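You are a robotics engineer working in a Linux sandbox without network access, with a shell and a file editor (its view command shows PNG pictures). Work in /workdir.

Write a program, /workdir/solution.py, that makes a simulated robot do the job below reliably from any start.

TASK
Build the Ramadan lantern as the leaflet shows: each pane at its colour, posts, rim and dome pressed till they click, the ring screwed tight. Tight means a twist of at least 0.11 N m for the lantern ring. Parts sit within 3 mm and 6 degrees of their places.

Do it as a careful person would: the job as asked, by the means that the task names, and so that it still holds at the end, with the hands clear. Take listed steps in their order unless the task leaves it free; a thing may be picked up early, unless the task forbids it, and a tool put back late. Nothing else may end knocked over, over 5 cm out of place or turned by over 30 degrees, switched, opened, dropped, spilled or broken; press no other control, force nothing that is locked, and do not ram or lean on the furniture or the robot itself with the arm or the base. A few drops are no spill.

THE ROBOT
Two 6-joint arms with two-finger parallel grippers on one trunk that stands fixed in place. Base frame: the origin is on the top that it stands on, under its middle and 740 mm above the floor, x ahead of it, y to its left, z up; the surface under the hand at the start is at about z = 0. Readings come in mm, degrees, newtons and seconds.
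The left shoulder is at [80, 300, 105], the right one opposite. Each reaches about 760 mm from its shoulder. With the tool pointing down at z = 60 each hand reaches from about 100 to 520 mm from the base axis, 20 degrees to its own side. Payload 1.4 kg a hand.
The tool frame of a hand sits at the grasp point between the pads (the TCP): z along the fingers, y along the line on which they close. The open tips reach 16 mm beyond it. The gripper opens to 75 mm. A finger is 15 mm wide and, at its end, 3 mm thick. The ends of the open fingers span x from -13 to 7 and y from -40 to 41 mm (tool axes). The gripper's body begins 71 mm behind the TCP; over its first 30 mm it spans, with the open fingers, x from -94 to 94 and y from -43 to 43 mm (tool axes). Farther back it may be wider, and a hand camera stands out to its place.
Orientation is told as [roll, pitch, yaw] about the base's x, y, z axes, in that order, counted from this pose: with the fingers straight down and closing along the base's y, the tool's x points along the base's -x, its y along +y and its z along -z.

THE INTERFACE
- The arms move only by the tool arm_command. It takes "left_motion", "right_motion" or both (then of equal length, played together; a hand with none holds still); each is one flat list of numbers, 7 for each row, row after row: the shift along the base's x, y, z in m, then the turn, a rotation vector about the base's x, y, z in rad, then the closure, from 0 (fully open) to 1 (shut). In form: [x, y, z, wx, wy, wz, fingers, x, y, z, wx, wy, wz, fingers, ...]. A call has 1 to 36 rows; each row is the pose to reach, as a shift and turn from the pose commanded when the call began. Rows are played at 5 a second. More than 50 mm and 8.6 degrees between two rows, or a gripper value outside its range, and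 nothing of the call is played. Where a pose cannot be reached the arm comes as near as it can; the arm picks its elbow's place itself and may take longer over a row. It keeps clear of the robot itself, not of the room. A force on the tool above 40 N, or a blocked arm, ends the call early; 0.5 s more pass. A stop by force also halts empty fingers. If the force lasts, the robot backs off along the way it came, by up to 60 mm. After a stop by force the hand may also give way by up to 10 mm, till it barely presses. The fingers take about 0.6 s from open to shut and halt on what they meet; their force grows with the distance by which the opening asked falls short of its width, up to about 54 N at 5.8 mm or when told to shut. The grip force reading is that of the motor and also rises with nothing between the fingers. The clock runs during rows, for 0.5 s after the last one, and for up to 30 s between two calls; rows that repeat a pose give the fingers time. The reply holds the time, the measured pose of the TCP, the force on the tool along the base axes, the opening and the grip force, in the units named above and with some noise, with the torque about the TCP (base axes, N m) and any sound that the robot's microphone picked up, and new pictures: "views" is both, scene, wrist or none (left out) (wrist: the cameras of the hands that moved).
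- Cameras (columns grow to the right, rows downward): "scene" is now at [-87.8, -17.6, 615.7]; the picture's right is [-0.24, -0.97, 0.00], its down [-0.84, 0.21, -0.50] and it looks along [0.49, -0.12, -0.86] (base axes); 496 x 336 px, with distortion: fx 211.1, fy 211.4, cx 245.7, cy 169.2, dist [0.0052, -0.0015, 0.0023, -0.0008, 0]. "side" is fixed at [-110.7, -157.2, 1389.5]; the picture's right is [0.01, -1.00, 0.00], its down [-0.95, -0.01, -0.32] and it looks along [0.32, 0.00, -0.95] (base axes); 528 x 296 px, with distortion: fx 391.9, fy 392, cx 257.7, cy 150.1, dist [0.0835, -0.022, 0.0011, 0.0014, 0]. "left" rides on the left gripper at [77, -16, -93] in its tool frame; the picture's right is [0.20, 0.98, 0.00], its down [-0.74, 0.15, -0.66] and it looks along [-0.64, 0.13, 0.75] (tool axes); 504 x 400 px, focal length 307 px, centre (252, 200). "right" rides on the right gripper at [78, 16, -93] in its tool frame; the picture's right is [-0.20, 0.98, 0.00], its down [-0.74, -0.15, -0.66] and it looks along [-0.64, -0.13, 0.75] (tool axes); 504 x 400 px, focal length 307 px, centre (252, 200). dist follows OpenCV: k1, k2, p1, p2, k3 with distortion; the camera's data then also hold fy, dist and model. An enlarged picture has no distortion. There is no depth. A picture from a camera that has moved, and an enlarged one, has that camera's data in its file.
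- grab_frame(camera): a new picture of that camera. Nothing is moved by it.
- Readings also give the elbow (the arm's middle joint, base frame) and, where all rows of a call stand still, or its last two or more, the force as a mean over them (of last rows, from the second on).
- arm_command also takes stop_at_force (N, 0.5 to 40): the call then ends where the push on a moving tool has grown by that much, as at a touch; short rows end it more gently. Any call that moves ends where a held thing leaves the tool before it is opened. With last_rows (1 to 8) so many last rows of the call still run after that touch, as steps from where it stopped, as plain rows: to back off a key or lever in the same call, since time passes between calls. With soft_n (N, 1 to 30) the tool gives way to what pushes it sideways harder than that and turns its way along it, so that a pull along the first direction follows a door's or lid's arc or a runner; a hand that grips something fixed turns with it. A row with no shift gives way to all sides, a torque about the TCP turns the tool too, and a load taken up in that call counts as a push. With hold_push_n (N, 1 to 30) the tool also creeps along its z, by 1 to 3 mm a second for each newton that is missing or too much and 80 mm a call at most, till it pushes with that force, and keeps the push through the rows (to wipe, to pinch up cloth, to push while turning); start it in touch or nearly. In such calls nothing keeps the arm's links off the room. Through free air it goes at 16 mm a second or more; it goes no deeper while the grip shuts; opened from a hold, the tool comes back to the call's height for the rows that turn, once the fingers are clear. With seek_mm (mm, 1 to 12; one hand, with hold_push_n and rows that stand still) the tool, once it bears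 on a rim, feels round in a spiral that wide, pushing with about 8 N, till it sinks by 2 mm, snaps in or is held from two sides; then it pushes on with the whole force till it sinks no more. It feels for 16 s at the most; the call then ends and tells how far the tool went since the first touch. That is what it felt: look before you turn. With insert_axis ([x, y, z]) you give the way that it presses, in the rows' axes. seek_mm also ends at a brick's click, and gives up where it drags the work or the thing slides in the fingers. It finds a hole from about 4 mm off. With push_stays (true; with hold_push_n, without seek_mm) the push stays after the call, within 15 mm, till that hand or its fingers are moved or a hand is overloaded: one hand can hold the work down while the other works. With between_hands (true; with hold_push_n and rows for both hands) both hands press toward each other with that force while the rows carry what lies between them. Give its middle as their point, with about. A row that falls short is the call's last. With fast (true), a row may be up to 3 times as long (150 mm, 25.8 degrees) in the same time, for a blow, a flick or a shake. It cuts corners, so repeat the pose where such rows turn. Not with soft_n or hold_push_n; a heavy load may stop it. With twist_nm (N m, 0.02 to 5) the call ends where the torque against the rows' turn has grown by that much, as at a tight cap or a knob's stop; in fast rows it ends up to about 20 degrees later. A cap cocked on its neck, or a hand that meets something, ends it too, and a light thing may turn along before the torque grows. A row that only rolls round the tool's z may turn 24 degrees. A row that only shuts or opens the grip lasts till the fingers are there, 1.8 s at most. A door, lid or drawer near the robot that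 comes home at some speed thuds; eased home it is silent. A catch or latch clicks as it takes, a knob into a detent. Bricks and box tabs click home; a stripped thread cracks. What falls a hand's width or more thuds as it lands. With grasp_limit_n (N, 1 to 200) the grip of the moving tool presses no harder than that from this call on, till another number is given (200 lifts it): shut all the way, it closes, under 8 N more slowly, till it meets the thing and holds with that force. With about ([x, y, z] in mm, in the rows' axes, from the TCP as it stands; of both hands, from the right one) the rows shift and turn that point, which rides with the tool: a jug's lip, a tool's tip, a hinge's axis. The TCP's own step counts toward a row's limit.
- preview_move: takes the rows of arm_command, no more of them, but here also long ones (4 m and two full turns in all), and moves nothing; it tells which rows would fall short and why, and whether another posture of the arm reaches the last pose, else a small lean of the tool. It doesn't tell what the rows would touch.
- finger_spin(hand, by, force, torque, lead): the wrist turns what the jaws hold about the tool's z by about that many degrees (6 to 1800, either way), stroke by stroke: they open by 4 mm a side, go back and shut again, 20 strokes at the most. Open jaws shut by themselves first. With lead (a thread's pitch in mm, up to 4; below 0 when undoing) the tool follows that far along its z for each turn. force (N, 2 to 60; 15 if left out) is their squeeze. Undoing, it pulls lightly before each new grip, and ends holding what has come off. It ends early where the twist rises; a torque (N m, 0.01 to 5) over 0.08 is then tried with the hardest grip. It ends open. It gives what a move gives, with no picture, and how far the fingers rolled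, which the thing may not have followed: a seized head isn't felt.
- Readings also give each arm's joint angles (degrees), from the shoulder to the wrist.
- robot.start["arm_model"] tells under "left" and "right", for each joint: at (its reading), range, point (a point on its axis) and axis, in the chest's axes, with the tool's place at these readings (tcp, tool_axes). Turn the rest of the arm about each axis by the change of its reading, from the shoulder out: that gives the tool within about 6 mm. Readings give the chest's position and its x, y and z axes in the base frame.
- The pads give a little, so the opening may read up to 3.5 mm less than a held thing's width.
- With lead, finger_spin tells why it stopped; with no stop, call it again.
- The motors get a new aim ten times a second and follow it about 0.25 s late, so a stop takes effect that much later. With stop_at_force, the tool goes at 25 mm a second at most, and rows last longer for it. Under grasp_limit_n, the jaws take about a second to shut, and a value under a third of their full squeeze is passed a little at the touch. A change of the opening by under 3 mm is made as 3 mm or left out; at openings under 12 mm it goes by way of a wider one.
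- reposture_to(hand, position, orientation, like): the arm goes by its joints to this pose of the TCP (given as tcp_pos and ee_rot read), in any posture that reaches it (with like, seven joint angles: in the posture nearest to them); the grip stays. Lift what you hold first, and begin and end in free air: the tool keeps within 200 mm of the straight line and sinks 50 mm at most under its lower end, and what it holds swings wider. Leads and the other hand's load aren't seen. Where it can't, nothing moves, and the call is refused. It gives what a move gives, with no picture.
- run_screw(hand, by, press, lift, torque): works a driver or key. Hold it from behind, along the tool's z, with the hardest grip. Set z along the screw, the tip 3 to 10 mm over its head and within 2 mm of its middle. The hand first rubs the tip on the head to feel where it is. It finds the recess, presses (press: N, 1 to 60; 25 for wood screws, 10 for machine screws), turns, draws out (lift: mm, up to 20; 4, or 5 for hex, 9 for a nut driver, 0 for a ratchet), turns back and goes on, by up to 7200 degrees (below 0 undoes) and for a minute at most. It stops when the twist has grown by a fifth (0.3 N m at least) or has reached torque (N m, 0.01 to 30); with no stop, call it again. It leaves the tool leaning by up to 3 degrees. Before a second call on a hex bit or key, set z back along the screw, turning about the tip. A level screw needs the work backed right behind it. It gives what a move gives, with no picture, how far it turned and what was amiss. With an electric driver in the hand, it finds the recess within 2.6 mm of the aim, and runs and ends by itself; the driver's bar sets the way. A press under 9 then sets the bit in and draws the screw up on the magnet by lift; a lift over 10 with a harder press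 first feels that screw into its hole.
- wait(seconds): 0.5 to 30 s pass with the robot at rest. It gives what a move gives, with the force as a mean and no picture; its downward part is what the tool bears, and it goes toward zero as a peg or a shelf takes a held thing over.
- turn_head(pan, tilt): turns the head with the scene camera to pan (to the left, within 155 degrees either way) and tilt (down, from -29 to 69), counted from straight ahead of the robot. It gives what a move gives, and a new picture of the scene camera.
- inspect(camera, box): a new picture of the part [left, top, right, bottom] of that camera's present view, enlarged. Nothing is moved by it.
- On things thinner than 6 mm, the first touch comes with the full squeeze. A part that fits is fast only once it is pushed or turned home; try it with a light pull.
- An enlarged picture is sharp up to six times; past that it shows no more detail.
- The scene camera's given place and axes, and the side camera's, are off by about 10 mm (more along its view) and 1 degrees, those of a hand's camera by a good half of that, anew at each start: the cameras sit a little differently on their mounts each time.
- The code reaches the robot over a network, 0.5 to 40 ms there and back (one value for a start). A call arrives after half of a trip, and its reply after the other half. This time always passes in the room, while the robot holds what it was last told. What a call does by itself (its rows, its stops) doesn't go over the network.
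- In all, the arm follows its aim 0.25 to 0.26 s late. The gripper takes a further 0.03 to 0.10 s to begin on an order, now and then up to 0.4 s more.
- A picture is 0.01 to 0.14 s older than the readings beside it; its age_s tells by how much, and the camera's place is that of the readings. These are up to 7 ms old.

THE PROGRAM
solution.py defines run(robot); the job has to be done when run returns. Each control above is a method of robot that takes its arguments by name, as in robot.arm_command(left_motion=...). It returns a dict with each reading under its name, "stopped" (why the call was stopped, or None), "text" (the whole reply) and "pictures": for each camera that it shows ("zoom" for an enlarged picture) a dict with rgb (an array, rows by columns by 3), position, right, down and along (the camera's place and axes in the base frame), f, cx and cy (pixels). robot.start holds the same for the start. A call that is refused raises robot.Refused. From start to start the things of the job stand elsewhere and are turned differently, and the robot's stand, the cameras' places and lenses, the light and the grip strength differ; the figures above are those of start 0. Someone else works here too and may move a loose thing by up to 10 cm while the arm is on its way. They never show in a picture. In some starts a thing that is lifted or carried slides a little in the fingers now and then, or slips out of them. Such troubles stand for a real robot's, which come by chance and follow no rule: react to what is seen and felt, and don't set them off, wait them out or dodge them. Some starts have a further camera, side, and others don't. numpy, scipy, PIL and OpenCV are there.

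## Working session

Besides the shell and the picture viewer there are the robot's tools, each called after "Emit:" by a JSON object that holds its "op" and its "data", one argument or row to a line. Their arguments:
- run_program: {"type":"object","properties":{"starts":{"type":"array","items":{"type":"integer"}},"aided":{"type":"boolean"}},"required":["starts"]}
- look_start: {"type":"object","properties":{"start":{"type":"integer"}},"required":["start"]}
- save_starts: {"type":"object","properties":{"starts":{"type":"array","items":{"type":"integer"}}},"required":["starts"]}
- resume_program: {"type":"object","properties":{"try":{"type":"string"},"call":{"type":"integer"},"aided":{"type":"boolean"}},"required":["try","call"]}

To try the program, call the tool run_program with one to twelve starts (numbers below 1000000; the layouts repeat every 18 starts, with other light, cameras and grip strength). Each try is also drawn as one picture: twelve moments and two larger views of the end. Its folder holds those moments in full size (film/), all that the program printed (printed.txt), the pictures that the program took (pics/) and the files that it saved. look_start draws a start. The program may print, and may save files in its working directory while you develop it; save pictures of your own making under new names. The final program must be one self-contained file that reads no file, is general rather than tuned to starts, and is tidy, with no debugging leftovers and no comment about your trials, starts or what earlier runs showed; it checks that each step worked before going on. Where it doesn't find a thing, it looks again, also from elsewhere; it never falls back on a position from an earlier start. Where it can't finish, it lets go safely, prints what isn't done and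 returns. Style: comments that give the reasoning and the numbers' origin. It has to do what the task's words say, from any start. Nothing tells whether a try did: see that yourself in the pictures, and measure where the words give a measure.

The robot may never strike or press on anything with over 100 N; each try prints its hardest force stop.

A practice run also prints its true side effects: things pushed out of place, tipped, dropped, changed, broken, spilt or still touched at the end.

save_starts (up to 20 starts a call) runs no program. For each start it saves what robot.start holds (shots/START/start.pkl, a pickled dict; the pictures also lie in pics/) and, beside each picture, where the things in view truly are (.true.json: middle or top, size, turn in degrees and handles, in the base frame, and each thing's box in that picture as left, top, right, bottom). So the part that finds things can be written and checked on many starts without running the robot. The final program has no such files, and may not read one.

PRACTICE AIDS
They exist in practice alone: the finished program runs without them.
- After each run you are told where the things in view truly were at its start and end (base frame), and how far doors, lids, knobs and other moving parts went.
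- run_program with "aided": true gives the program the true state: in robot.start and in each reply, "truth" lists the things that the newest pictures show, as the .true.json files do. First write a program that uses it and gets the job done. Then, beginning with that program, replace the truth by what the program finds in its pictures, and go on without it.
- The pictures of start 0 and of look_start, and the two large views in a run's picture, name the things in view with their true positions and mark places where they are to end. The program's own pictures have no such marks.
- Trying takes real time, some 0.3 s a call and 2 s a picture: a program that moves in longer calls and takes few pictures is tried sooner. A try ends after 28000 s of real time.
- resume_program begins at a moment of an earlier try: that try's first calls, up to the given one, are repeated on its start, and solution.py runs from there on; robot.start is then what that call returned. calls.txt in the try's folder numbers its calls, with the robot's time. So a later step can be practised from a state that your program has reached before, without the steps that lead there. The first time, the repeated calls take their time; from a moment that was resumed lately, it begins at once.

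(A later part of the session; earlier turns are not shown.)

```bash
cd /workdir && cat dev/skills.py
```

```text
# ---------------------------------------------------------------- taking a thing

FINGERTIPS = (4, 0, TIP)        # the spot of a leaning hand that bears on what is under it


class Hold:
    """Ways to take a thing: tool poses on it, what each costs, the opening to come with and its width there.

    bear is how far below the grasp to aim where the fingertips are to rest on a shoulder of the part, and
    lead is the length of the straight way up to the grasp."""

    def __init__(self, poses, costs, opening, width, bear=0.0, lead=40.0):
        self.poses, self.costs = poses.reshape(-1, 4, 4), np.broadcast_to(costs, poses.shape[:-2]).ravel()
        self.opening, self.width, self.bear, self.lead = opening, width, bear, lead


def held_at(point, tilt, pad=(2, 0, 8)):
    """Tool poses that point along a part's x, tilted so far, and have this point of it on this spot of the pads."""
    return shifted(*point) @ ry(-np.asarray(tilt, float)) @ DOWN @ shifted(*-np.array(pad, float))


def on_axis(height, tilts, inset=4.0):
    """Grasps on a round part with the fingertips' low corners at about this height, and its axis so far in from them."""
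    return held_at((0, 0, height + inset * np.tan(np.radians(tilts))), tilts, (7 - inset, 0, TIP))


def ease(arm, poses, opening, ignore):
    """How comfortably the empty arm takes each of these tool poses: joint range to spare plus room.

    Other things being equal, the wrist is best left unrolled, and the arm away from where it has balked."""
    postures = ik(arm.hand, poses)
    spare = arm.margin(postures)
    score = np.full(spare.shape, -np.inf)
    if np.any(spare > 2):
        room = clearance(arm, postures[spare > 2], opening, ignore, loaded=False, alone=True, enough=12.0)
        score[spare > 2] = np.where(room > 0, np.minimum(spare[spare > 2], 14) + room, -np.inf)
    balks = np.sum(np.linalg.norm(postures[..., None, :] - arm.balked, axis=-1) < 15, -1)
    return score - 0.03 * np.abs(postures[..., 5]) - 10 * balks


def approach(T, distance):
    """The tool pose so far before a grasp: between straight up and straight back along the fingers."""
    away = np.asarray(Z - 0.6 * T[..., :3, 2])
    out = np.array(T)
    out[..., :3, 3] += distance * away / np.linalg.norm(away, axis=-1, keepdims=True)
    return out


def ease_at(arm, poses, opening, ignore, height=30.0):
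    """The same for a whole visit to each of these grasps: coming up to it, and moving straight up or down there."""
    score = ease(arm, poses, opening, ignore)
    for others_too in (approach(poses, 40), shifted(z=height) @ poses):
        open_yet = np.isfinite(score)
        score[open_yet] = np.minimum(score[open_yet], ease(arm, others_too[open_yet], opening, ignore))
    return score


Grasp = collections.namedtuple('Grasp', 'score arm hold tool pose', defaults=[None] * 4)


def choose_grasp(arms, part, holds, goals, hover):
    """The way to take a part with which both taking it and setting it down at one of the goals (if any) are easiest.

    It names the arm (None if no grasp will do), the hold, the tool's pose on the part and the part's pose, turned to suit."""
    best = Grasp(-np.inf)
    for arm, hold in itertools.product(arms, holds):
        score = ease_at(arm, (part.T @ part.alike)[:, None] @ hold.poses, hold.opening, [part]) - hold.costs
        usable = np.isfinite(score).any(0)
        if usable.any() and goals is not None:
            score[:, usable] += ease_at(arm, goals[:, None] @ hold.poses[usable], hold.opening, [part], hover).max(0)
        i, j = np.unravel_index(np.argmax(score), score.shape)
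        if score[i, j] > best.score:
            best = Grasp(score[i, j], arm, hold, hold.poses[j], part.T @ part.alike[i])
    return best


def take(arm, part, hold, grasp, **doubt):
    """Come up to a part, looking at it on the way, and close on it."""
    # A part in a holder is held to its place but may lean; on the table it is the other way round.
    doubt = {'shift': (4, 4, 2), 'tilt': (2, 2, 3)} if part.holder else doubt
    note('grasp', part.name, arm.hand, grasp, ik(arm.hand, part.T @ grasp))
    arm.closure = 1 - hold.opening / FULL_OPENING
    arm.travel(approach(part.T @ grasp, hold.lead))
    if not see(arm, part, search=14, **doubt):
        raise Trouble('the %s is not where it was' % part.name)
    part.maybe_upset = True
    arm.line(approach(part.T @ grasp, 14))
    see(arm, part, search=0, **doubt)
    if hold.bear:
        arm.settle(shifted(z=9) @ part.T @ grasp, (2, 0, TIP))
        arm.line(shifted(z=-hold.bear) @ part.T @ grasp, step=3, touching=True)
    else:
        arm.settle(part.T @ grasp, (2, 0, 8), 1.5, 2)
    off = sixes(inv(arm.T) @ part.T @ grasp)
    note('at grasp', off)
    lean = math.degrees(math.asin(grasp[2, 1])) * part.round
    askew = abs(lean) > 1 and arm.other.station is PARKED       # then a hard grip would prise the part against the table
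    arm.fingers(0, gently=askew)
    note('closed', arm.width, DBG['last'][arm.hand + '_gripper_force'])
    if not max(hold.width - 5.0, 1.0) < arm.width < hold.width + 2.5 + 0.3 * abs(lean):
        arm.fingers(hold.opening)
        arm.line(approach(arm.T, hold.lead))
        raise Trouble('the fingers missed the %s' % part.name)
    part.taken_from = (part.holder, part.seat)
    part.holder, part.seat, part.clicked, arm.manner, arm.planned = None, None, False, hold, grasp
    # The pads have centred the part between them and turned it flat against them.
    arm.hold(part, small(off * [1, 0, 1, 0, 1, 0]) @ inv(grasp))
    if askew:
        see_lean(arm)


def see_lean(arm):
    """Lift a round part that was taken askew, grip it hard, and see how far the pads have turned it flat."""
    part = arm.held
    arm.line(shifted(z=8) @ arm.T)
    arm.fingers(0)
    view, pads = arm.cell.look(arm.hand, apply(part.T, part.points), 22), arm.T @ shifted(2, 0, 8)
    flat = np.cross(part.T[:3, 2], unit(part.T[:3, 2] - pads[:3, 1] * (part.T[:3, 2] @ pads[:3, 1])))
    fits = [fit([view], part.model, pose(turn(share * flat), pads[:3, 3]) @ shifted(*-pads[:3, 3]) @ part.T,
                1.5, 2.5, 3, pads, others(arm.cell, part)) for share in (1.0, 0.66, 0.33, 0.0)]
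    found = max(fits, key=lambda body: body.share * body.count)
    note('lean', [(round(b.share, 2), b.count) for b in fits], found.T, view=view, items=[(part.model, found.T)])
    part.T = found.T
    arm.hold(part, inv(arm.T) @ part.T)


def grab(cell, part, holds, goals, hover, arms=None):
    """Take and lift a part so that it can be set down at one of the goals. Returns the arm, or None if no grasp will do."""
    if cell.hand_with(part):
        return cell.hand_with(part)
    arms, whole = arms or cell.arms.values(), part.holder or part
    choice = choose_grasp(arms, part, holds, goals, hover)
    if whole is part or whole.slack:
        if not look_over(choice.arm or cell.nearest_arm(part), whole):
            raise Trouble('the %s is not where it was' % whole.name)
        choice = choose_grasp(arms, part, holds, goals, hover)
    if choice.arm:
        part.T = choice.pose
        take(choice.arm, part, choice.hold, choice.tool)
        choice.arm.line(shifted(z=30) @ choice.arm.T)
        note('lifted', choice.arm.width)
    return choice.arm


def pass_on(giver, goals, hover):
    """Hold a part upright in the air, where the other hand takes it in the usual way. Returns that hand's arm."""
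    def choice_at(posture):
        giver.station, giver.held, part.T = posture, None, fk(giver.hand, posture) @ giver.grip
        return choose_grasp([taker], part, [part.hold], goals, hover)

    part, taker, chance = giver.held, giver.other, np.random.default_rng(0)
    taker.park()
    poses = shifted(*chance.uniform((170, -250, 90), (400, 250, 240), (2000, 3)).T) @ rz(chance.uniform(0, 360, 2000))
    postures = ik(giver.hand, poses @ inv(giver.grip))
    postures = postures[giver.margin(postures) > 12]
    postures = postures[clearance(giver, postures) > 20][:40] if len(postures) else postures
    try:
        best = max(postures, key=lambda posture: choice_at(posture).score, default=None)
        if best is None or not choice_at(best).arm:
            part.poor_giver = giver
            raise Trouble('the %s cannot be passed to the other hand' % part.name)
        giver.held = part
        giver.travel(best, parking=True)
        choice = choice_at(giver.joints)
        if not choice.arm:
            raise Trouble('the other hand cannot get at the %s' % part.name)
        part.T = choice.pose
        take(taker, part, choice.hold, choice.tool, shift=6, tilt=(3, 3, 3))
    finally:
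        giver.station, giver.held = PARKED, None if taker.held else part
    giver.fingers(giver.width + 16)
    giver.line(giver.T @ shifted(z=-40))
    giver.park()
    return taker


def easiest(arm, goals, hover):
    """Of the poses that would all do for the held part, the one that the arm reaches best."""
    # Where room is scarce, a grasp that is a millimetre off may seem to lack it; then the planned one decides.
    for grasp, opening in ((inv(arm.grip), arm.width + 10), (arm.planned, arm.manner.opening)):
        score = ease_at(arm, goals @ grasp, opening, [arm.held], hover)
        if np.isfinite(score).any():
            return np.argmax(score)
    raise Trouble('the %s cannot be brought to its place as it is held' % arm.held.name)


def let_go(arm, gap=14.0, away=35.0):
    """Open the fingers by so much and draw them away."""
    part, arm.held = arm.held, None
    arm.fingers(min(arm.width + gap, FULL_OPENING))
    arm.line(approach(arm.T, away))
    return part


# ---------------------------------------------------------------- bringing a part into the lantern

def lantern_body(cell, without=None):
    """The base with what is built into it. Panes and candle stand loosely, so nothing is measured by them."""
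    model, parts = list(cell.base.model), [part for part in cell.parts_in(cell.base) if part is not without]
    for part in parts:
        for q in part.model:
            colour = 'gold' if q.colour == 'brass' else q.colour
            model.append(Piece(colour, q.points, q.normal, q.rough or colour in COLOURS + ('wax', 'white')).placed(part.seat))
    # Were each fit drawn to the last one, what the pictures leave open would drift from look to look.
    body = Body(model, level(cell.base.anchor), (3, 3, 2), (0.6, 0.6, 1.2), blockers=others(cell, cell.base, *parts))
    return body.begin_at(cell.base.T)


def facing(camera, target):
    return angle(target - camera[:3, 3], camera[:3, :3] @ (0, -0.2, 1)) < 25


def watch(arm, target, head_will_do=True):
    """See to it that a second camera has this spot in view, past the lantern and across the holding hand's own view.

    That is the head's or the other hand's where they are, if they will do; else the other hand goes to a better place."""
    cell, other = arm.cell, arm.other
    choices = np.vstack([other.joints, other.joints, viewpoints(other, target, (190, 330), 1200, 80, (15, 75), False)])
    blockers = others(cell, arm.held) + arm_blockers(arm.hand, arm.joints, arm.width)
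    spots, own = target + np.vstack([circle(7, 2, 6), circle(7, 18, 6)]), unit((target - cell.camera(arm.hand)[:3, 3])[:2])
    cameras = other.camera(choices)
    cameras[0] = cell.camera('scene')
    sight = target - cameras[:, :3, 3]
    sight /= np.linalg.norm(sight, axis=1, keepdims=True)
    score = np.abs(sight[:, 0] * own[1] - sight[:, 1] * own[0]) - np.abs(sight[:, 2] + 0.5) \
        - 0.003 * np.linalg.norm(choices - other.joints, axis=1) + 0.02 * arms_apart(other, choices, 40.0)
    score[:2] += np.where([head_will_do, facing(cameras[1], target)], (0.5, 0.3), -9)
    shortlist = np.union1d(np.argsort(-score)[:60], [0, 1])
    shown = np.array([1 - hidden(T[:3, 3], spots, blockers).mean() for T in cameras[shortlist]])
    for best in shortlist[np.argsort(-score[shortlist] - 2.5 * shown)[:3]]:
        note('watch', best, len(choices), sight[best], score[best], shown[list(shortlist).index(best)])
        with contextlib.suppress(Trouble):
            return best < 2 or other.travel(choices[best], parking=True)


def measure(arm, part, search=0.0):
    """See the part and the lantern in the same pictures, so that no error of the arm comes between them.

    One camera tells little of a slide along its line of sight, so all three look. Returns the part's fit."""
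    cell = arm.cell
    lantern = lantern_body(cell, part)
    around = apply(cell.base.T, np.vstack([q.points for q in lantern.model if not q.rough]))
    points = np.vstack([apply(part.T, part.points), around[around[:, 2] > part.T[2, 3] - 125]])
    near = cell.look(arm.hand, points, 8 + search)
    fit_together([(near, lantern, None)], 8)
    note('lantern', lantern.x[:3], np.degrees(lantern.x[3:]), lantern.share, lantern.count, np.trace(lantern.cov[:2, :2]))
    sure, views = lantern.good(0.3, 30), []
    if sure:
        cell.put(cell.base, lantern.T, np.trace(lantern.cov[:2, :2]) < 1.0)
    for name in ['scene'] + [arm.other.hand] * facing(cell.camera(arm.other.hand), points.mean(0)):
        far, seen = cell.look(name, points, 8 + search), lantern_body(cell, part)
        fit_together([(far, seen, None)], 8)
        note('  far', name, seen.x[:3], seen.share, seen.count)
        if seen.good(0.5, 50):
            views.append((far, seen.T))
    if not sure and not views:
        note('  ', view=near, items=[(lantern.model, lantern.T, lantern.blockers)])
        raise Trouble('the lantern is not where it was')
    # A part that has slid in the fingers may also have swung about the pads, and the ring may have spun on its stud.
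    tries, pads, loose = [], arm.T @ shifted(2, 0, 8), 2.0 if search else 1.0
    turns = [a for a in (3, 6, 9, 13, 18, 24, 31) if a <= 6 + 2 * search] if part is arm.held else (20, 40, 60, 80) * part.spins
    for swing in sorted([0, *turns, *np.negative(turns)], key=abs):
        lantern = lantern_body(cell, part)
        if part is arm.held:
            body = Body(part.model, pads @ ry(swing) @ inv(pads) @ part.T, loose * np.array([1.3, 0.4, 1.3]),
                        loose * np.array([0.5, 1.3, 0.5]), pads, others(cell, part))
        else:
            body = Body(part.model, part.T @ rz(swing), (loose, loose, 3), (1.5, 1.5, 6), blockers=others(cell, part))
        sights = [(near, lantern, None), (near, body, None)]
        for far, seen in views:     # the other cameras' places are fitted too, as far as what they see tells them
            mount = Body(lantern.model, lantern.T, 4, 0.8).begin_at(lantern.T @ inv(seen) @ lantern.T)
            sights += [(far, lantern, mount), (far, body, mount)]
        fit_together(sights, search)
        tries.append((body.share * body.count * math.exp(-abs(swing) / (40 * loose) * (part is arm.held)), body, lantern))
        body.sights = sights  # DBG
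        note('held', swing, body.x[:3], np.degrees(body.x[3:]), body.share, body.count, 'rel', inv(lantern.T) @ body.T)
        if body.good(0.78 if part is arm.held else 0.6):
            break
    _, body, lantern = max(tries, key=lambda entry: entry[0])
    views = [v for v, _, m in body.sights[2::2] if not v.place(m.motion @ v.T)]  # DBG
    cell.put(cell.base, lantern.T, False)
    for v in [near] + views: note('  ', view=v, items=[(part.model, body.T, others(cell, part)), (lantern.model, lantern.T, lantern.blockers)])
    if body.good(0.3) and part is arm.held:
        part.T, arm.grip = body.T, inv(arm.T) @ body.T
    return body


def tool_for(arm, place):
    """The tool pose that has the held part at this pose on the base."""
    return arm.cell.base.T @ place @ inv(arm.grip)


def offset(arm, place):
    """Shift (mm) and turn (degrees) of the held part from this pose on the base."""
    return sixes(inv(arm.cell.base.T @ place) @ arm.T @ arm.grip)


def see_held(arm, search=0.0):
    """Measure how the held part lies over the lantern; where that is unclear, search farther for it."""
    if not measure(arm, arm.held, search).good(0.55) and not measure(arm, arm.held, search + 7).good(0.4):
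        raise Trouble('the %s is not seen in the hand' % arm.held.name)


def bring(arm, place):
    """Carry the held part to this pose on the base, and see how it lies in the hand."""
    cell = arm.cell
    cell.put(cell.base, level(cell.base.anchor))
    arm.travel(tool_for(arm, place))
    watch(arm, apply(cell.base.T @ place, (0, 0, 0)))
    see_held(arm, 6)


def hover(arm, place, point=(0, 0, 0)):
    """Bring this point of the held part to where it is at this pose on the base, going by fresh pictures."""
    arm.line(tool_for(arm, place))
    for _ in range(3):
        see_held(arm)
        miss = norm(apply(arm.held.T, point) - apply(arm.cell.base.T @ place, point))
        arm.settle(tool_for(arm, place), apply(arm.grip, point), tries=2)
        note('hover', miss, offset(arm, place))
        if miss < 3.0:
            break


# Where to try next (mm) when a part bears on the edge of its opening.
NUDGES = [(0, 0), (0, 0)] + [tuple(p[:2]) for p in circle(2.5, 0, 3)]


def pecks(arm, entry, point=(0, 0, 0), depth=4.5, likely=1.5):
    """Lower the held part into an opening, which it meets at the pose entry; where it bears, rub it round lightly.

    Yields each time that the part seems to have sunk in by likely mm, and goes on trying for as long as it is
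    asked to. The pictures tell heights to about 3 mm only, so it is for the caller to find out."""
    def sunk():
        return (apply(arm.cell.base.T @ entry, point) - apply(arm.held.T, point))[2]

    for tried, nudge in enumerate(NUDGES):
        there = shifted(*nudge) @ entry
        if tried == 1:      # the head looks down steeply, and sees little of gold on gold
            watch(arm, apply(arm.cell.base.T @ entry, point), head_will_do=False)
        hover(arm, shifted(z=3) @ there, point)
        for radius in (0, 1.6, 3.2):
            way = [*circle(radius, -depth, 8), (radius, 0, -depth)] * (radius > 0) + [(0, 0, -depth)]
            arm.line(*[tool_for(arm, shifted(*p) @ there) for p in way], step=2, touching=True)
            note('rub' if radius else 'peck', radius or nudge, sunk(), offset(arm, entry), arm.force)
            if (reached := sunk()) > likely:
                yield
            if reached > likely + 2 or sunk() > depth + 1:
                break
        arm.line(shifted(z=max(4 + sunk(), 2)) @ arm.T, step=3, touching=True)
    raise Trouble('the %s finds no way into its place' % arm.held.name)


def downward(arm, force, point=(0, 0, 0)):
    """The joint torques that push this point of the held part, or of the empty tool, straight down with so many newtons."""
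    return arm.torques(np.r_[-force * Z, 0, 0, 0], apply(arm.grip, point) if arm.held else point)


def press(arm, seat, forces, point=(0, 0, 0)):
    """Press the held part straight down at this point of it, harder and harder, until it clicks.

    With nothing under it the soft arm would dive by 2 to 4 mm for each newton, and a post that stands on the tip
    of its pin would shoot out of the fingers. So the first push is light, and before a hard one the part has to be
    seen close over its seat."""
    def seated():
        off = offset(arm, seat)
        return norm(off[:2]) < 5 and -4 < off[2] < (3.2 if force > 14 else 5.6)

    for force in (4, *forces):
        if force > 14 or force > 4 and not seated():        # the hand may have slid while the part has stayed
            measure(arm, arm.held)
        if force > 4 and not seated():
            break
        arm.line(shifted(z=-max(offset(arm, seat)[2], 0) - 1) @ arm.T, step=1, push=downward(arm, force, point), touching=True)
        note('press', force, arm.held.clicked, offset(arm, seat), arm.force, arm.width)
        if arm.held.clicked:
            break
    # Some push is left on, or the arm's spring-back might pull the part off again.
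    arm.relax(push=downward(arm, 2.5 * (offset(arm, seat)[2] > -8), point))
    return arm.held.clicked


def lower(arm, seat, beyond):
    """Let a loosely fitting part down to its seat; the command goes so far beyond it. Tells whether it got there."""
    arm.line(tool_for(arm, shifted(z=-beyond) @ seat), step=2, touching=True)
    note('lowered', offset(arm, seat), arm.force)
    return offset(arm, seat)[2] < 5.5


def check_seat(arm, part, search=0.0):
    """See whether a part that is not held sits at the seat that it was brought to, and note that or where else it is.

    Tells whether it was seen."""
    cell, seat = arm.cell, part.seat
    part.holder, part.T = None, cell.base.T @ seat
    found = measure(arm, part, search)
    off = sixes(inv(cell.base.T @ seat) @ found.T)
    note('LEFT', part.name, off, found.share, found.count)
    if found.good(0.3) and norm(off[:3] * (1, 1, 0.7)) < 4.5 and norm(off[3:5]) < 6 and (part.clicked or not part.clicks):
        cell.set_in(part, cell.base, seat @ rz(off[5] * part.spins))
    elif found.good(0.5):
        part.T = found.T
    return found.good(0.5) or part.holder is cell.base


def confirm(arm, part):
    check_seat(arm, part)
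    if part.holder is None:
        fault = 'has not clicked' if part.clicks and not part.clicked else 'is not seen in its place'
        raise Trouble('the %s %s' % (part.name, fault))


def leave(arm, gap):
    """Let go of the part and see that it sits in its place."""
    confirm(arm, let_go(arm, gap))
```

```bash
cd /workdir && cat dev/cell.py && sed -n 95,164p dev/geo.py
```

```text
# ---------------------------------------------------------------- the robot as a whole, and its calibration

MAST = [Piece(None, lathe([(45, 0), (45, 25)], 8), rough=True), Piece(None, block((-22, 22), (-22, 22), (0, 700)), rough=True)]


class Cell:
    """The robot, what it knows of the room, and the pictures by which it has measured its own errors."""

    def __init__(self, robot):
        self.robot, self.things = robot, [Thing('mast', MAST, shifted(-10), 5.0)]
        self.arms = {hand: Arm(self, hand) for hand in SIDE}
        self.left, self.right = self.arms.values()
        self.left.other, self.right.other = self.right, self.left
        self.lens = dict(robot.start['pictures'])
        self.base = Thing('base', base_model(['glass'] * 6), turns=6)
        self.things.append(self.base)
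        self.walls, self.racks, self.parts, self.site = [], [], [], None     # the site is where the base is to stand
        self.fitting = None     # the part that is being built in
        self.clicks = 0         # how many parts are held by a click, going by the sounds
        self.floor = 100.0      # until the table has been searched, the hands stay above anything on it
        self.head_error, self.sightings, self.marks = np.zeros(6), [], []
        self.pans = itertools.cycle((0, -12, 12))       # where the head looks at each attempt to survey the room

    def obstacles(self):
        return [t for t in self.things + self.walls if t.T is not None and t not in (self.left.held, self.right.held)]

    def nearest_arm(self, thing):
        return min(self.arms.values(), key=lambda arm: norm(thing.T[:3, 3] - arm.shoulder))

    def hand_with(self, thing):
        return next((arm for arm in self.arms.values() if arm.held is thing), None)

    def park(self):
        for arm in self.arms.values():
            arm.park()

    def parts_in(self, holder):
        return [t for t in self.things if t.holder is holder]

    def put(self, thing, T, sure=True):
        """Note where a thing is; what stands in it goes with it."""
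        thing.T, thing.anchor = T, T if sure else thing.anchor
        for part in self.parts_in(thing):
            part.T = None if T is None else T @ part.seat

    def set_in(self, part, holder, seat):
        part.holder, part.seat, part.T = holder, seat, holder.T @ seat

    def whole(self, thing):
        """The model of a thing with all that stands in it."""
        return thing.model + [q.placed(part.seat) for part in self.parts_in(thing) for q in part.model]

    def all_clicked(self):
        return self.clicks >= sum(part.clicks for part in self.parts)

    def call(self, control, **arguments):
        try:
            reply = getattr(self.robot, control)(**arguments)
        except self.robot.Refused as refusal:
            raise Trouble('%s was refused: %s' % (control, refusal))
        for arm in self.arms.values() if 'left_tcp_pos' in reply else ():
            arm.take(reply)
            if arm.held:
                arm.held.T = arm.T @ arm.grip
        heard = str(reply.get('heard'))
        self.clicks += heard.count('snap') - heard.count('pop')     # a pop is a click coming undone
        if self.fitting and self.fitting.clicks and ('snap' in heard or 'pop' in heard):
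            self.fitting.clicked = heard.rfind('snap') > heard.rfind('pop')
        return reply

    def camera(self, name):
        if name == 'scene':
            return camera_pose(self.lens[name]) @ small(self.head_error)
        return self.arms[name].camera(self.arms[name].joints)

    def look(self, name, points=None, border=8.0, box=None, grey=None):
        """A picture from this camera, enlarged (up to six times) so that it just shows the points."""
        lens = self.lens[name]
        size = np.array(lens['rgb'].shape[1::-1])
        if points is not None:
            d = apply(inv(self.camera(name)), points)
            depth = np.maximum(d[:, 2:], 30.0)
            low = np.clip((lens['f'] * (d[:, :2] - border) / depth).min(0) + (lens['cx'], lens['cy']), 0, size)
            high = np.clip((lens['f'] * (d[:, :2] + border) / depth).max(0) + (lens['cx'], lens['cy']), 0, size)
            half = size * np.clip(((high - low) / size).max(), 1 / 6, 1) / 2
            middle = np.clip((low + high) / 2, half, size - half)
            box = np.r_[middle - half, middle + half]
        box = [int(round(x)) for x in ((0, 0, *size) if box is None else box)]
        pic = self.call('inspect', camera=name, box=box)['pictures']['zoom']
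        if name != 'scene':     # the camera's place has more digits than the tool's reading
            arm = self.arms[name]
            arm.q = ik(name, camera_pose(pic) @ inv(arm.mount))
            if arm.held:
                arm.held.T = arm.T @ arm.grip
        blockers = [b for a in self.arms.values()
                    for b in arm_blockers(a.hand, a.joints, a.width)[-1 if a.hand == name else 0:]]
        view = View(pic, self.camera(name), blockers, grey)
        view.name = name
        view.readings = None if name == 'scene' else (arm.q, arm.lag, weight_torques(name, arm.q) - arm.push)
        return view

    def posed(self, name, readings, errors):
        """Where a camera was at these readings, if the robot has these errors."""
        if name == 'scene':
            return camera_pose(self.lens[name]) @ small(errors[name])
        q, lag, load = readings
        return self.arms[name].camera(q + misreading(errors[name], lag, load), errors[name])

    def sight(self, view, found, mark):
        """Keep a fitted pose for the calibration: that of a numbered flat thing, or (None) of the hand's own fingers."""
        floor = np.r_[[0.3] * 3, [0.001] * 3]
        weights = np.linalg.cholesky(np.linalg.inv(0.3 * found.cov + np.diag(floor ** 2))).T
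        self.sightings.append((view.name, view.readings, inv(view.T) @ found.T, weights, mark))

    def calibrate(self):
        """Find the errors of both arms and the head, and the marks' places, that agree best with all sightings."""
        def unpack(x):
            return {'left': x[:24], 'right': x[24:48], 'scene': x[48:54]}, x[54:].reshape(-1, 3)

        def misfit(x, sighting):
            errors, marks = unpack(x)
            name, readings, seen, weights, mark = sighting
            if mark is None:
                off = inv(self.arms[name].mount @ small(errors[name][18:]) @ seen)
            else:
                off = inv(self.posed(name, readings, errors) @ seen) @ shifted(*marks[mark][:2]) @ rz(marks[mark][2])
            return weights @ (sixes(off) * np.r_[1, 1, 1, np.radians([1, 1, 1])])

        x = np.r_[self.left.errors, self.right.errors, self.head_error, np.ravel(self.marks)]
        guess = np.r_[ERRORS, ERRORS, np.zeros(6), x[54:]]
        spread = np.r_[SPREAD, SPREAD, 8, 8, 15, 1, 1, 1, np.full(len(x) - 54, 1e3)]
        own = {'left': range(24), 'right': range(24, 48), 'scene': range(48, 54)}
        for _ in range(3):
            H, g = np.diag(spread ** -2.0), (guess - x) / spread ** 2
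            for sighting in self.sightings:
                mark = sighting[-1]
                used = [*own[sighting[0]], *([] if mark is None else range(54 + 3 * mark, 57 + 3 * mark))]
                r = misfit(x, sighting)
                J = np.array([misfit(x + 1e-3 * np.eye(len(x))[k], sighting) - r for k in used]).T / 1e-3
                trust = 1 / (1 + r @ r / 100) if len(self.sightings) > 8 else 1.0
                H[np.ix_(used, used)] += trust * J.T @ J
                g[used] -= trust * J.T @ r
            x = x + np.linalg.solve(H, g)
        errors, marks = unpack(x)
        self.left.errors, self.right.errors, self.head_error, self.marks = *errors.values(), list(marks)


def measure_fingers(cell, arm):
    """See where the open fingers are in the hand's own camera, which ties that camera to the fingertips."""
    view = cell.look(arm.hand, box=(126, 60, 378, 260))
    view.blockers = []
    model = hand_model(round(arm.width))
    found = fit([view], model, arm.T, 6, 0.5, search=16, reach=5)
    found = fit([view], model, found.T, 3, 0.5)
    if found.good(0.7):
        cell.sight(view, found, None)
    return found.good(0.7)


def sight_mark(cell, view, thing, guess, doubt):
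    """Fit the newest mark's thing to a picture, and calibrate afresh with it. Tells whether it was seen."""
    blockers, fits = others(cell, thing), []
    # Until its arm is calibrated, a hand's camera may look more than 10 degrees past where it is read to look.
    for swing in [(0, 0, 0), *circle(7, 0, 6), *circle(13, 0, 8)][:None if doubt > 30 else 1]:
        start = view.T @ small(np.r_[0, 0, 0, swing]) @ inv(view.T) @ guess
        rough = fit([view], thing.model, start, doubt, doubt / 7, doubt, blockers=blockers, reach=7)
        fits.append(fit([view], thing.model, rough.T, 10, 3, blockers=blockers))
        if fits[-1].good(0.8, 60):
            break
    found = max(fits, key=lambda body: body.share * body.count)
    if found.good(0.6, 60):
        cell.sight(view, found, len(cell.marks) - 1)
        cell.calibrate()
        cell.put(thing, shifted(*cell.marks[-1][:2]) @ rz(cell.marks[-1][2]))
    note('calib', view.name, thing.name, found.T, found.share, found.count, cell.marks[-1], view=view, items=[(thing.model, found.T)], blockers=blockers)
    return found.good(0.6, 60)


def calibrate_arm(cell, arm, thing, count):
    """Look at a thing from postures as unlike as possible, and learn the arm's errors as the views come in."""
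    visited, seen, fresh, fingers = [arm.joints], 0, arm.slack > 0, False
    arm.closure = 0.0
    for _ in range(2 * count):
        choices = viewpoints(arm, apply(thing.T, thing.middle), (115 + thing.radius, 325 + thing.radius))
        if seen >= count or not len(choices):
            break
        unlike = cdist(choices, visited).min(1)
        visited.append(choices[np.argmax(unlike) if seen else np.argmin(np.abs(unlike - 30))])
        with contextlib.suppress(Trouble):
            arm.travel(visited[-1])
            fingers = fingers or not fresh or measure_fingers(cell, arm)
            doubt = 45.0 if fresh and seen < 3 else 20.0
            seen += sight_mark(cell, cell.look(arm.hand, apply(thing.T, thing.points), doubt), thing, thing.T, doubt)
    if fresh and (seen < 3 or not fingers):
        raise Trouble('the %s hand cannot be calibrated' % arm.hand)
    arm.slack = 0.0


def calibrate(cell, thing, count):
    """Have all three cameras look at a thing that stands flat on the table, each hand's up to so many times."""
    cell.park()
    cell.marks.append(np.r_[thing.T[:2, 3], heading(thing.T[:, 0])])
    try:
        if sight_mark(cell, cell.look('scene', apply(thing.T, thing.points), 30), thing, thing.T, 20.0):
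            for arm in cell.arms.values():
                calibrate_arm(cell, arm, thing, count)
        elif thing is cell.base:
            raise Trouble('the base is not where it was')
    except Trouble:
        # The thing may have been moved between two views, which would spoil the sums.
        cell.marks.pop()
        cell.sightings = [s for s in cell.sightings if s[-1] != len(cell.marks)]
        raise
    note('calibrated', cell.head_error, cell.left.errors[:6], cell.right.errors[:6])

def level(T):
    """The same place and heading, flat on the table."""
    return shifted(*T[:2, 3]) @ rz(heading(T[:, 0]))


def angle(a, b):
    return math.degrees(math.acos(np.clip(unit(a) @ unit(b), -1, 1)))


def ramp(x, lo, hi):
    return np.clip((x - lo) / (hi - lo), 0, 1)


# ---------------------------------------------------------------- the arms' kinematics
# Lengths and ranges are those of robot.start["arm_model"]. The angles are counted so that both arms
# share one chain: turn, shoulder, elbow, wrist pitch, wrist lean (0 in mid range) and roll.

SIDE = {'left': 1.0, 'right': -1.0}
LIMITS = np.array([[-148, 148], [-88, 118], [20, 175], [-88, 88], [-88, 88], [-118, 118.0]])
DOWN = ry(180.0)
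WRIST = np.array([-44.0, 0.0, -166.3])
UPPER, FORE, FORE_RISE, DROP = 264.0, 245.0, 60.0, 74.0


def links(hand, q):
    """The frames of the six links; the last one is the tool's. q may be a stack of postures."""
    q = np.asarray(q, float)
    a = shifted(60, 300 * SIDE[hand], 105) @ rz(q[..., 0])
    b = a @ shifted(20) @ ry(q[..., 1])
    c = b @ shifted(z=UPPER) @ ry(q[..., 2])
    d = c @ shifted(-FORE_RISE, 0, FORE) @ ry(q[..., 3])
    e = d @ shifted(z=DROP) @ DOWN @ rx(q[..., 4])
    return a, b, c, d, e, e @ rz(q[..., 5]) @ DOWN @ shifted(*-WRIST)


def fk(hand, q):
    return links(hand, q)[5]


def ik(hand, T):
    """Joint angles for a tool pose or a stack of them; out of reach the elbow comes out beyond its range."""
    w = T[..., :3, 3] + T[..., :3, :3] @ WRIST - [60, 300 * SIDE[hand], 105]
    q1 = np.degrees(np.arctan2(w[..., 1], w[..., 0]))
    M = rz(-q1) @ T @ DOWN
    pitch = np.arctan2(M[..., 0, 2], M[..., 2, 2])
    r = np.hypot(w[..., 0], w[..., 1]) - 20 + DROP * np.sin(pitch)
    h = w[..., 2] + DROP * np.cos(pitch)
    fore = math.hypot(FORE, FORE_RISE)
    bend = np.arccos(np.clip((r * r + h * h - UPPER ** 2 - fore ** 2) / (2 * UPPER * fore), -1, 1))
    q2 = np.arctan2(r, h) - np.arctan2(fore * np.sin(bend), UPPER + fore * np.cos(bend))
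    q3 = bend + math.atan2(FORE_RISE, FORE)
    rest = [q2, q3, math.pi + pitch - q2 - q3, np.arcsin(np.clip(-M[..., 1, 2], -1, 1)),
            np.arctan2(M[..., 1, 0], M[..., 1, 1])]
    return np.stack([q1] + [np.degrees(a) for a in rest], -1)


def margin(q):
    return np.minimum(q - LIMITS[:, 0], LIMITS[:, 1] - q).min(-1)


def jacobian(hand, q):
    """Shift of the TCP (mm) and turn of the tool (rad) for one radian of each joint."""
    frames = links(hand, q)
    tcp = frames[5][:3, 3]
    axes = [frames[0][:3, 2]] + [f[:3, 1] for f in frames[1:4]] + [frames[4][:3, 0], frames[4][:3, 2]]
    points = [f[:3, 3] for f in frames[:5]] + [frames[4][:3, 3]]
    return np.array([np.r_[np.cross(a, tcp - p), a] for a, p in zip(axes, points)]).T
```

```bash
cd /workdir && cat dev/steps.py | sed -n 1,380p
```

```text
# ---------------------------------------------------------------- making room, and putting things right

def free_hands(cell):
    """Take any push off, let go of what is better not lifted, and get out of tight places."""
    for arm in cell.arms.values():
        part = arm.held
        if arm.push.any() and not (part and part.clicked):
            arm.relax()
        with contextlib.suppress(Trouble):
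            if part and (arm.width < 0.4 * arm.held_width or part not in cell.parts or part.clicked):
                let_go(arm, 12)
            elif clearance(arm, arm.joints)[0] < 8 or part and part.T[2, 3] < 15:
                arm.line(shifted(z=25) @ arm.T if part else approach(arm.T, 30))


def recover(cell, thing, afresh):
    """After a failed step, get the hands clear and find out where the thing is. If afresh, it does not stay in the hand."""
    free_hands(cell)
    arm = cell.hand_with(thing)
    # A post that has swung in the fingers only swings farther with each try.
    swung = arm and thing.step is set_post and angle(arm.grip[:3, 2], arm.planned[2, :3]) > 8
    if arm and (afresh or swung or arm.manner is thing.across):
        set_aside(arm)
    elif arm or thing.holder is cell.base or not cell.marks:        # without marks, the survey begins afresh anyway
        return
    if thing.T is not None:
        arm = cell.nearest_arm(thing)
        if thing.taken_from[0] in cell.racks and thing.is_over(*thing.taken_from):       # it may have dropped back
            cell.set_in(thing, *thing.taken_from)
        if thing.holder:
            if not look_over(arm, thing.holder):
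                locate(cell, thing.holder)
            if look_over(arm, thing):
                return
        elif thing.is_over(cell.base, thing.seat):
            check_base(cell)
            thing.T = cell.base.T @ thing.seat
            if turn_to(arm, apply(thing.T, thing.middle), (170, 260), [thing]) and check_seat(arm, thing, 6):
                return
        elif abs(apply(thing.T, thing.points)[:, 2].min()) < 8:
            with contextlib.suppress(Trouble):      # where the hand cannot go, the head may still see
                if look_over(arm, thing):
                    return
    locate(cell, thing)


def has_gone(cell, thing):
    """Whether the head has a good sight of the thing's place, and the thing is not there."""
    found = glance(cell, 'scene', thing, shift=(6, 6, 3))
    return found.shown > 30 and found.share < 0.3 or found.good(0.6) and norm((found.T - thing.T)[:3, 3]) > 10


def check_base(cell):
    if has_gone(cell, cell.base):
        locate(cell, cell.base)


def check_table(cell):
    """Someone else works here too: find anew whatever is no longer at its place on the table."""
    for thing in [cell.base] + cell.parts:
        if thing.holder is None and not cell.hand_with(thing) \
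                and (thing.T is None or apply(thing.T, thing.points)[:, 2].min() < 8 and has_gone(cell, thing)):
            locate(cell, thing)


def persist(cell, thing, step, tries=8):
    """Do a step with a thing; after each failure, take stock and begin it again."""
    for attempt in range(tries):
        try:
            note('=====', getattr(step, '__name__', 'pull'), thing.name, attempt, DBG['time'])
            if attempt:
                recover(cell, thing, attempt == 4)
            return step(cell, thing)
        except (Trouble, ValueError) as trouble:        # the sums end in the latter where there is nothing to reckon with
            print('%s: %s' % (thing.name, trouble))
            note('TROUBLE', thing.name, trouble, where(trouble))
    raise Trouble('no success with the %s in %d tries' % (thing.name, tries))


def in_the_way(cell, site, spots, radius):
    """Whether things of this radius at these spots would stop the base on its way to the site, or crowd it there."""
    gaps = cdist(np.atleast_2d(spots)[:, :2], np.linspace(cell.base.T[:2, 3], site[:2], 12))
    # 160 mm leave the gripper's body room beside the finished lantern.
    return (gaps.min(1) < np.minimum(cell.base.radius + radius + 10, gaps[:, 0] - 1)) | (gaps[:, -1] < 160)


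def free_spots(cell, part, arm, count):
    """Spots on the table, some way apart, that have room for the part and suit this arm."""
    spots = block(np.arange(160, 420, 15), np.arange(-560, 440, 15), (0,))
    room = table_gaps(cell, spots, [part], part.radius + 70) - part.radius
    cost = np.abs(np.linalg.norm(spots - arm.shoulder, axis=1) - 250) + 0.3 * cdist(spots, part.T[None, :3, 3])[:, 0] - 2 * room
    cost[(room < 15) | in_the_way(cell, cell.site[:3, 3], spots, part.radius + 10)] = np.inf
    chosen = []
    while len(chosen) < count and np.isfinite(cost.min()):
        chosen.append(spots[np.argmin(cost)])
        cost[np.linalg.norm(spots - chosen[-1], axis=1) < 50] = np.inf
    return np.reshape(chosen, (-1, 3))


def put_down(arm, goals):
    """Set the held part on the table in one of these poses."""
    T = goals[easiest(arm, shifted(z=4) @ goals, 21)]
    arm.travel(shifted(z=25) @ T @ inv(arm.grip))
    arm.line(shifted(z=5) @ T @ inv(arm.grip))
    arm.line(shifted(z=-4) @ T @ inv(arm.grip), step=2, touching=True)
    let_go(arm).T = T


def set_aside(arm):
    """Set the held part on a free spot of the table, as it is held."""
    spots = shifted(*free_spots(arm.cell, arm.held, arm, 6).T)
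    rest = arm.held.rests[-1] if arm.manner is arm.held.across else arm.held.resting(arm.held.T)
    put_down(arm, (spots[:, None] @ rz(np.arange(0, 360, 20)) @ rest).reshape(-1, 4, 4))


def shift(cell, part, arms=None):
    """Move a part to a free spot, turned so that one of these arms can easily take it. Tells whether any grasp would do."""
    goals, (hold, rest) = [], (part.across, part.rests[-1]) if part.fallen else (part.hold, part.rests[0])
    for arm in arms or cell.arms.values():
        poses = (shifted(*free_spots(cell, part, arm, 5).T)[:, None] @ rz(np.arange(0, 360, 30)) @ rest).reshape(-1, 4, 4)
        score = ease_at(arm, poses[:, None] @ hold.poses, hold.opening, [part]).max(1)
        goals += list(poses[score > score.max(initial=-np.inf) - 4])
    if not goals:
        raise Trouble('there is no free spot for the %s' % part.name)
    goals = np.array(goals)
    arm = grab(cell, part, [part.hold] + part.spare, goals, 25)
    if arm:
        put_down(arm, goals)
        if not see(arm, part):
            raise Trouble('the %s is not where it was set down' % part.name)
    return arm is not None


def slide(cell, thing, hold, goal, force):
    """Pinch a thing that is too big to lift, and drag it over the table to the goal.

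    It takes about so many newtons, which the arm is asked for beforehand; later it is asked for what it took."""
    own = [thing] + cell.parts_in(thing)
    scores = np.array([np.minimum(ease_at(arm, thing.T @ hold.poses, hold.opening, [thing]),
                                  ease_at(arm, goal @ hold.poses, hold.opening, own)) - hold.costs for arm in cell.arms.values()])
    if np.isinf(scores.max()):
        raise Trouble('no hand can drag the %s' % thing.name)
    i, k = np.unravel_index(np.argmax(scores), scores.shape)
    arm, moment = list(cell.arms.values())[i], 0.0
    note('slide', thing.name, arm.hand, scores.max(), thing.T, goal)
    arm.other.park()
    if not look_over(arm, thing):
        raise Trouble('the %s is not where it was' % thing.name)
    take(arm, thing, hold, hold.poses[k])
    try:
        for _ in range(14):
            way, spin = (goal[:3, 3] - thing.T[:3, 3]) * (1, 1, 0), wrap(heading(goal[:, 0]) - heading(thing.T[:, 0]))
            left, centre = max(norm(way), 2 * abs(spin)), arm.grip[:3, 3]
            note('drag', thing.T, left, force, moment, arm.width, arm.force)
            if left < 8:
                break
            share = min(1.0, 30 / left)
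            there = shifted(*thing.T[:2, 3] + share * way[:2]) @ rz(heading(thing.T[:, 0]) + share * spin)
            arm.line(there @ inv(arm.grip), push=arm.torques(np.r_[force * way / left, 0, 0, moment], centre), touching=True)
            behind = (there - thing.T)[:3, 3] @ unit(way)       # the arm gives by about 8 mm for each newton here
            force, moment = np.clip(force + behind / 8, 0, 14), np.clip(arm.wrench(centre)[5], -0.7, 0.7)
        arm.relax()
    finally:
        let_go(arm, 12, hold.lead)
        cell.put(thing, level(thing.T))
    if not look_over(arm, thing):
        raise Trouble('the %s is not where it was dragged' % thing.name)


def best_pull(cell, rack, parts):
    """Where the rack lets these parts be taken most easily. It stays within 40 mm of its place, where 50 are allowed."""
    def gap(T):
        edges = np.vstack([np.linspace(*corners, 12) for corners in rack.points[::2].reshape(2, 2, 3)])
        return table_gaps(cell, apply(T, edges), [rack] + cell.parts_in(rack), 5.0).min()

    def merit(T):
        cell.put(rack, T)
        scores = [choose_grasp(cell.arms.values(), part, [part.hold] + part.spare * (part.holder is None), None, 0).score
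                  for part in parts]
        away = norm((T - rack.home)[:2, 3])
        note('pull', sixes(inv(rack.home) @ T), np.array(scores))
        return np.clip(scores, -60, 15).sum() - 0.3 * away - 500 * (away > 46) + 5 * (T is start)

    start, yaws = rack.T, (0, -12, 12) if rack is cell.racks[0] else (0,)       # a post turns in its hole, a pane does not
    goals = [rack.home @ rz(bend) @ shifted(distance) @ rz(yaw - bend)
             for distance, bend, yaw in itertools.product((24, 32, 40), range(0, 360, 30), yaws)]
    goal = max([start] + [T for T in goals if gap(T) > min(gap(start), 3)], key=merit)
    cell.put(rack, start)
    return None if goal is start else goal


def pull_rack(cell, rack, parts):
    """Pull a rack, if that helps much in taking these parts from it or from beside it."""
    if not look_over(cell.nearest_arm(rack), rack):
        raise Trouble('the %s is not where it was' % rack.name)
    rack.home = rack.T if rack.home is None else rack.home
    while cell.parts_in(rack) and (goal := best_pull(cell, rack, parts)) is not None:
        # The handle is a pane or post near the rack's middle, taken low, so that the rack neither turns nor tips.
        handle = min(cell.parts_in(rack), key=lambda p: abs(p.seat[1, 3]))
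        length, width, _ = np.ptp(handle.points, axis=0)
        poses = handle.seat @ rz([0, 180])[:, None] @ held_at((-0.2 * length, 0, 42), [35, 42, 50])
        slide(cell, rack, Hold(poses, 0.0, width + 12, width, lead=80), goal, 1.5)
        if norm((rack.T - rack.home)[:2, 3]) < 46:
            break


def make_room(cell, part):
    """No grasp fits round a part, so move its nearest neighbour."""
    def gap(thing):
        return box_gap(apply(inv(thing.T), part.T[None, :3, 3]).T, thing.points)[0]

    neighbour = min((t for t in cell.racks + cell.parts if t is not part and t.holder is None and t.T is not None), key=gap)
    if gap(neighbour) > 110:
        raise Trouble('no hand can take the %s' % part.name)
    persist(cell, neighbour, functools.partial(pull_rack, parts=[part]) if neighbour in cell.racks else shift, 2)


# ---------------------------------------------------------------- the steps of the leaflet

def choose_site(cell):
    """Where the base is to stand: near enough to the left arm for all six slots, and to the right for the top parts.

    From 320 and 380 mm on, the arms have to lean more and more. The panes' racks are on the left, so a
    corner of the base is to point at that shoulder: then each slot takes a pane with a moderate roll of the wrist."""
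    base, sites = cell.base, block(np.arange(190, 271, 10), np.arange(-30, 71, 10), (0,))
    sites = np.vstack([sites, base.T[:3, 3] * (1, 1, 0)])
    left, right, drag = cdist([cell.left.shoulder, cell.right.shoulder, sites[-1]], sites)
    loose = [part for part in cell.parts if part.holder is None]
    cost = np.maximum(left - 320, 0) / 10 + np.maximum(right - 380, 0) / 10 + 0.01 * drag \
        + np.maximum(150 - table_gaps(cell, sites, [base] + loose, 150.0), 0) / 10 + np.maximum(190 - sites[:, 0], 0) \
        + [3 * sum(in_the_way(cell, site, part.T[:3, 3], part.radius)[0] for part in loose) for site in sites]
    site, yaw = sites[np.argmin(cost)], heading(base.T[:, 0])
    return shifted(*site) @ rz(yaw + wrap(heading(site - cell.left.shoulder) - yaw, 60))


def set_base(cell, base):
    def off_site(leeway=1.0):
        off = sixes(inv(cell.site) @ base.T)
        return norm(off[:2]) > 14 * leeway or abs(wrap(off[5], 60)) > 8 * leeway

    check_table(cell)
    cell.site = choose_site(cell)
    note('site', cell.site, base.T)
    for part in cell.parts:
        if part.holder is None and in_the_way(cell, cell.site[:3, 3], part.T[:3, 3], part.radius)[0]:
            if not persist(cell, part, shift):
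                raise Trouble('the %s cannot be moved out of the way' % part.name)
    if off_site():
        # One finger goes into the candle's well, the other outside a flat of the base.
        poses = base.alike[:, None] @ held_at((0, (WELL_SIDE + BASE_SIDE) / 2, BASE_TOP - 8), [0, 8], (0, 0, TIP))
        slide(cell, base, Hold(poses, 0.0, 66, 52.5), cell.site, 6.0)
    if not off_site(1.6) and cdist(np.array(cell.marks)[:, :2], base.T[None, :2, 3]).min() > 30:
        calibrate(cell, base, 3)        # the arms' errors matter most where the lantern is built
        check_base(cell)
    if off_site(1.6):
        raise Trouble('the base is not at its site')


def fetch(cell, part, hover, turns=None):
    """Take a part for the lantern, if need be after setting it down afresh. Returns the arm and the seat, turned to suit it."""
    seats = part.place @ (part.alike if turns is None else turns)
    goals, givers = cell.base.T @ seats, None
    for _ in range(4):
        if part.fallen:
            givers = [arm.other for arm in cell.arms.values()
                      if np.isfinite(ease_at(arm, goals[:, None] @ part.hold.poses, part.hold.opening, [part], hover)).any()]
            givers = [arm for arm in givers if arm is not part.poor_giver] or givers
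            arm = grab(cell, part, [part.across], None, 0, givers)
        else:
            arm = grab(cell, part, [part.hold], goals, hover)
        if arm:
            arm = pass_on(arm, goals, hover) if arm.manner is part.across else arm
            part.seat = seats[easiest(arm, goals, hover)]
            return arm, part.seat
        if part.holder or not shift(cell, part, givers):
            make_room(cell, part)
    raise Trouble('no hand can take the %s for the lantern' % part.name)


def set_candle(cell, candle):
    arm, seat = fetch(cell, candle, 35)
    bring(arm, shifted(z=35) @ seat)
    any(lower(arm, seat, 4) for _ in pecks(arm, shifted(z=BASE_TOP - WELL_FLOOR) @ seat))
    leave(arm, 19)


def set_pane(cell, pane):
    """A pane goes in corner first, slides to the slot's end and then stands up, which needs no exact heading."""
    def slanted(along, height, slant=6.0):
        return seat @ shifted(21 + along, 0, height) @ ry(slant) @ shifted(-21)

    arm, seat = fetch(cell, pane, 30)
    top = BASE_TOP - WELL_FLOOR
    bring(arm, shifted(z=32) @ seat)
    for _ in pecks(arm, slanted(-3, top - 0.5), (21, 0, 0), likely=0.3):
        way = slanted(4, top - 4.5), slanted(4, top - 4.5, 0), slanted(0, top - 11, 0)
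        arm.line(*[tool_for(arm, T) for T in way], step=2, touching=True)
        note('stood', offset(arm, seat), arm.force)
        if offset(arm, seat)[2] < top - 5.5 and lower(arm, seat, 3):
            break
    leave(arm, 11)


def set_post(cell, post):
    rack = cell.racks[1]
    if len(cell.parts_in(rack)) == 6:       # beside the leaflet or a wall, a post might be had only with a badly tilted hand
        with contextlib.suppress(Trouble):
            persist(cell, rack, functools.partial(pull_rack, parts=cell.parts_in(rack)), 2)
    arm, seat = fetch(cell, post, 15)
    bring(arm, shifted(*14 * unit(seat[:2, 3]), 15) @ seat)
    any(press(arm, seat, (12, 18)) for _ in pecks(arm, shifted(z=PIN_TOP - BASE_TOP) @ seat))
    leave(arm, 9)


def come_over(cell, part, poses, costs, opening):
    """Bring an empty hand 4 mm over the easiest of these poses at a part of the lantern. Returns the arm and the pose."""
    scores = np.array([ease_at(arm, cell.base.T @ poses, opening, [part], 15) - costs for arm in cell.arms.values()])
    if np.isinf(scores.max()):
        raise Trouble('no hand can press the %s' % part.name)
    i, *k = np.unravel_index(np.argmax(scores), scores.shape)
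    arm, on_base = list(cell.arms.values())[i], poses[tuple(k)]
    arm.closure = 1 - opening / FULL_OPENING
    arm.travel(approach(cell.base.T @ on_base, 25))
    watch(arm, apply(part.T, part.middle))
    for height in (10, 4):
        measure(arm, part)
        arm.settle(shifted(z=height) @ cell.base.T @ on_base, FINGERTIPS)
    return arm, cell.base.T @ on_base


def bear_down(arm, goal, done):
    """Push straight down with the fingertips, which are at the tool pose goal, harder and harder until it is done."""
    for force in (4, 12, 19, 25, 30, 34):       # the robot gives up at 40 N, and presses up to 3 N harder than asked
        arm.line(shifted(z=-1.5) @ arm.T, step=0.8, push=downward(arm, force, FINGERTIPS), touching=True)
        sunk = (apply(goal, FINGERTIPS) - apply(arm.T, FINGERTIPS))[2]
        note('bear', force, done(), sixes(inv(goal) @ arm.T), sunk, arm.force, arm.width)
        if done() or sunk > 6 + 0.3 * force:        # the joints' flex alone makes it seem to sink 0.3 mm a newton
            break


def press_collar(cell, rim):
    """Press on two opposite corners of the rim's collar with the open fingers, which loads all six pins alike."""
    tilts = np.array([10, 20, 30, 40])
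    poses = (rim.seat @ rim.alike)[:, None] @ rz(90) @ held_at((0, 0, COLLAR_TOP), tilts, FINGERTIPS)
    arm, goal = come_over(cell, rim, poses, 0.4 * tilts, FULL_OPENING)
    arm.line(shifted(z=-3) @ goal, step=2, touching=True)
    bear_down(arm, goal, lambda: rim.clicked)
    arm.relax()
    arm.line(approach(arm.T, 35))
    return arm


def press_again(cell):
    """Press home whatever has come undone under the crown. Held by its sides, the crown passes the push to the dome."""
    crown, ring = cell.parts[-2:]
    poses = (crown.seat @ crown.alike)[:, None] @ crown.hold.poses
    # The ring's loop is wider than the crown, so it had better not lie across the fingers.
    across = np.abs(poses[..., :3, 1] @ ring.seat[:3, 0]) if ring.holder is cell.base else 0
    arm, goal = come_over(cell, crown, poses, crown.hold.costs + 12 * across ** 4, crown.hold.opening)
    arm.settle(goal, FINGERTIPS)
    arm.fingers(0)
    try:
        if abs(arm.width - crown.hold.width) < 4:
            bear_down(arm, goal, cell.all_clicked)
            arm.relax(push=downward(arm, 2.5, FINGERTIPS))
    finally:
        arm.fingers(crown.hold.opening)
        arm.line(approach(arm.T, 35))
    if not cell.all_clicked():
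        raise Trouble('a click has come undone')


def set_rim(cell, rim):
    """The rim is held at one side, so it is only laid on the pins with that grip."""
    arm, seat = fetch(cell, rim, 18)
    bring(arm, shifted(z=18) @ seat)
    for _ in pecks(arm, shifted(z=POST_PIN) @ seat):
        if press(arm, seat, (9,), apply(inv(arm.grip), (3, 0, 12))) or -3.5 < offset(arm, seat)[2] < 4.5:
            break
    let_go(arm, 12)
```

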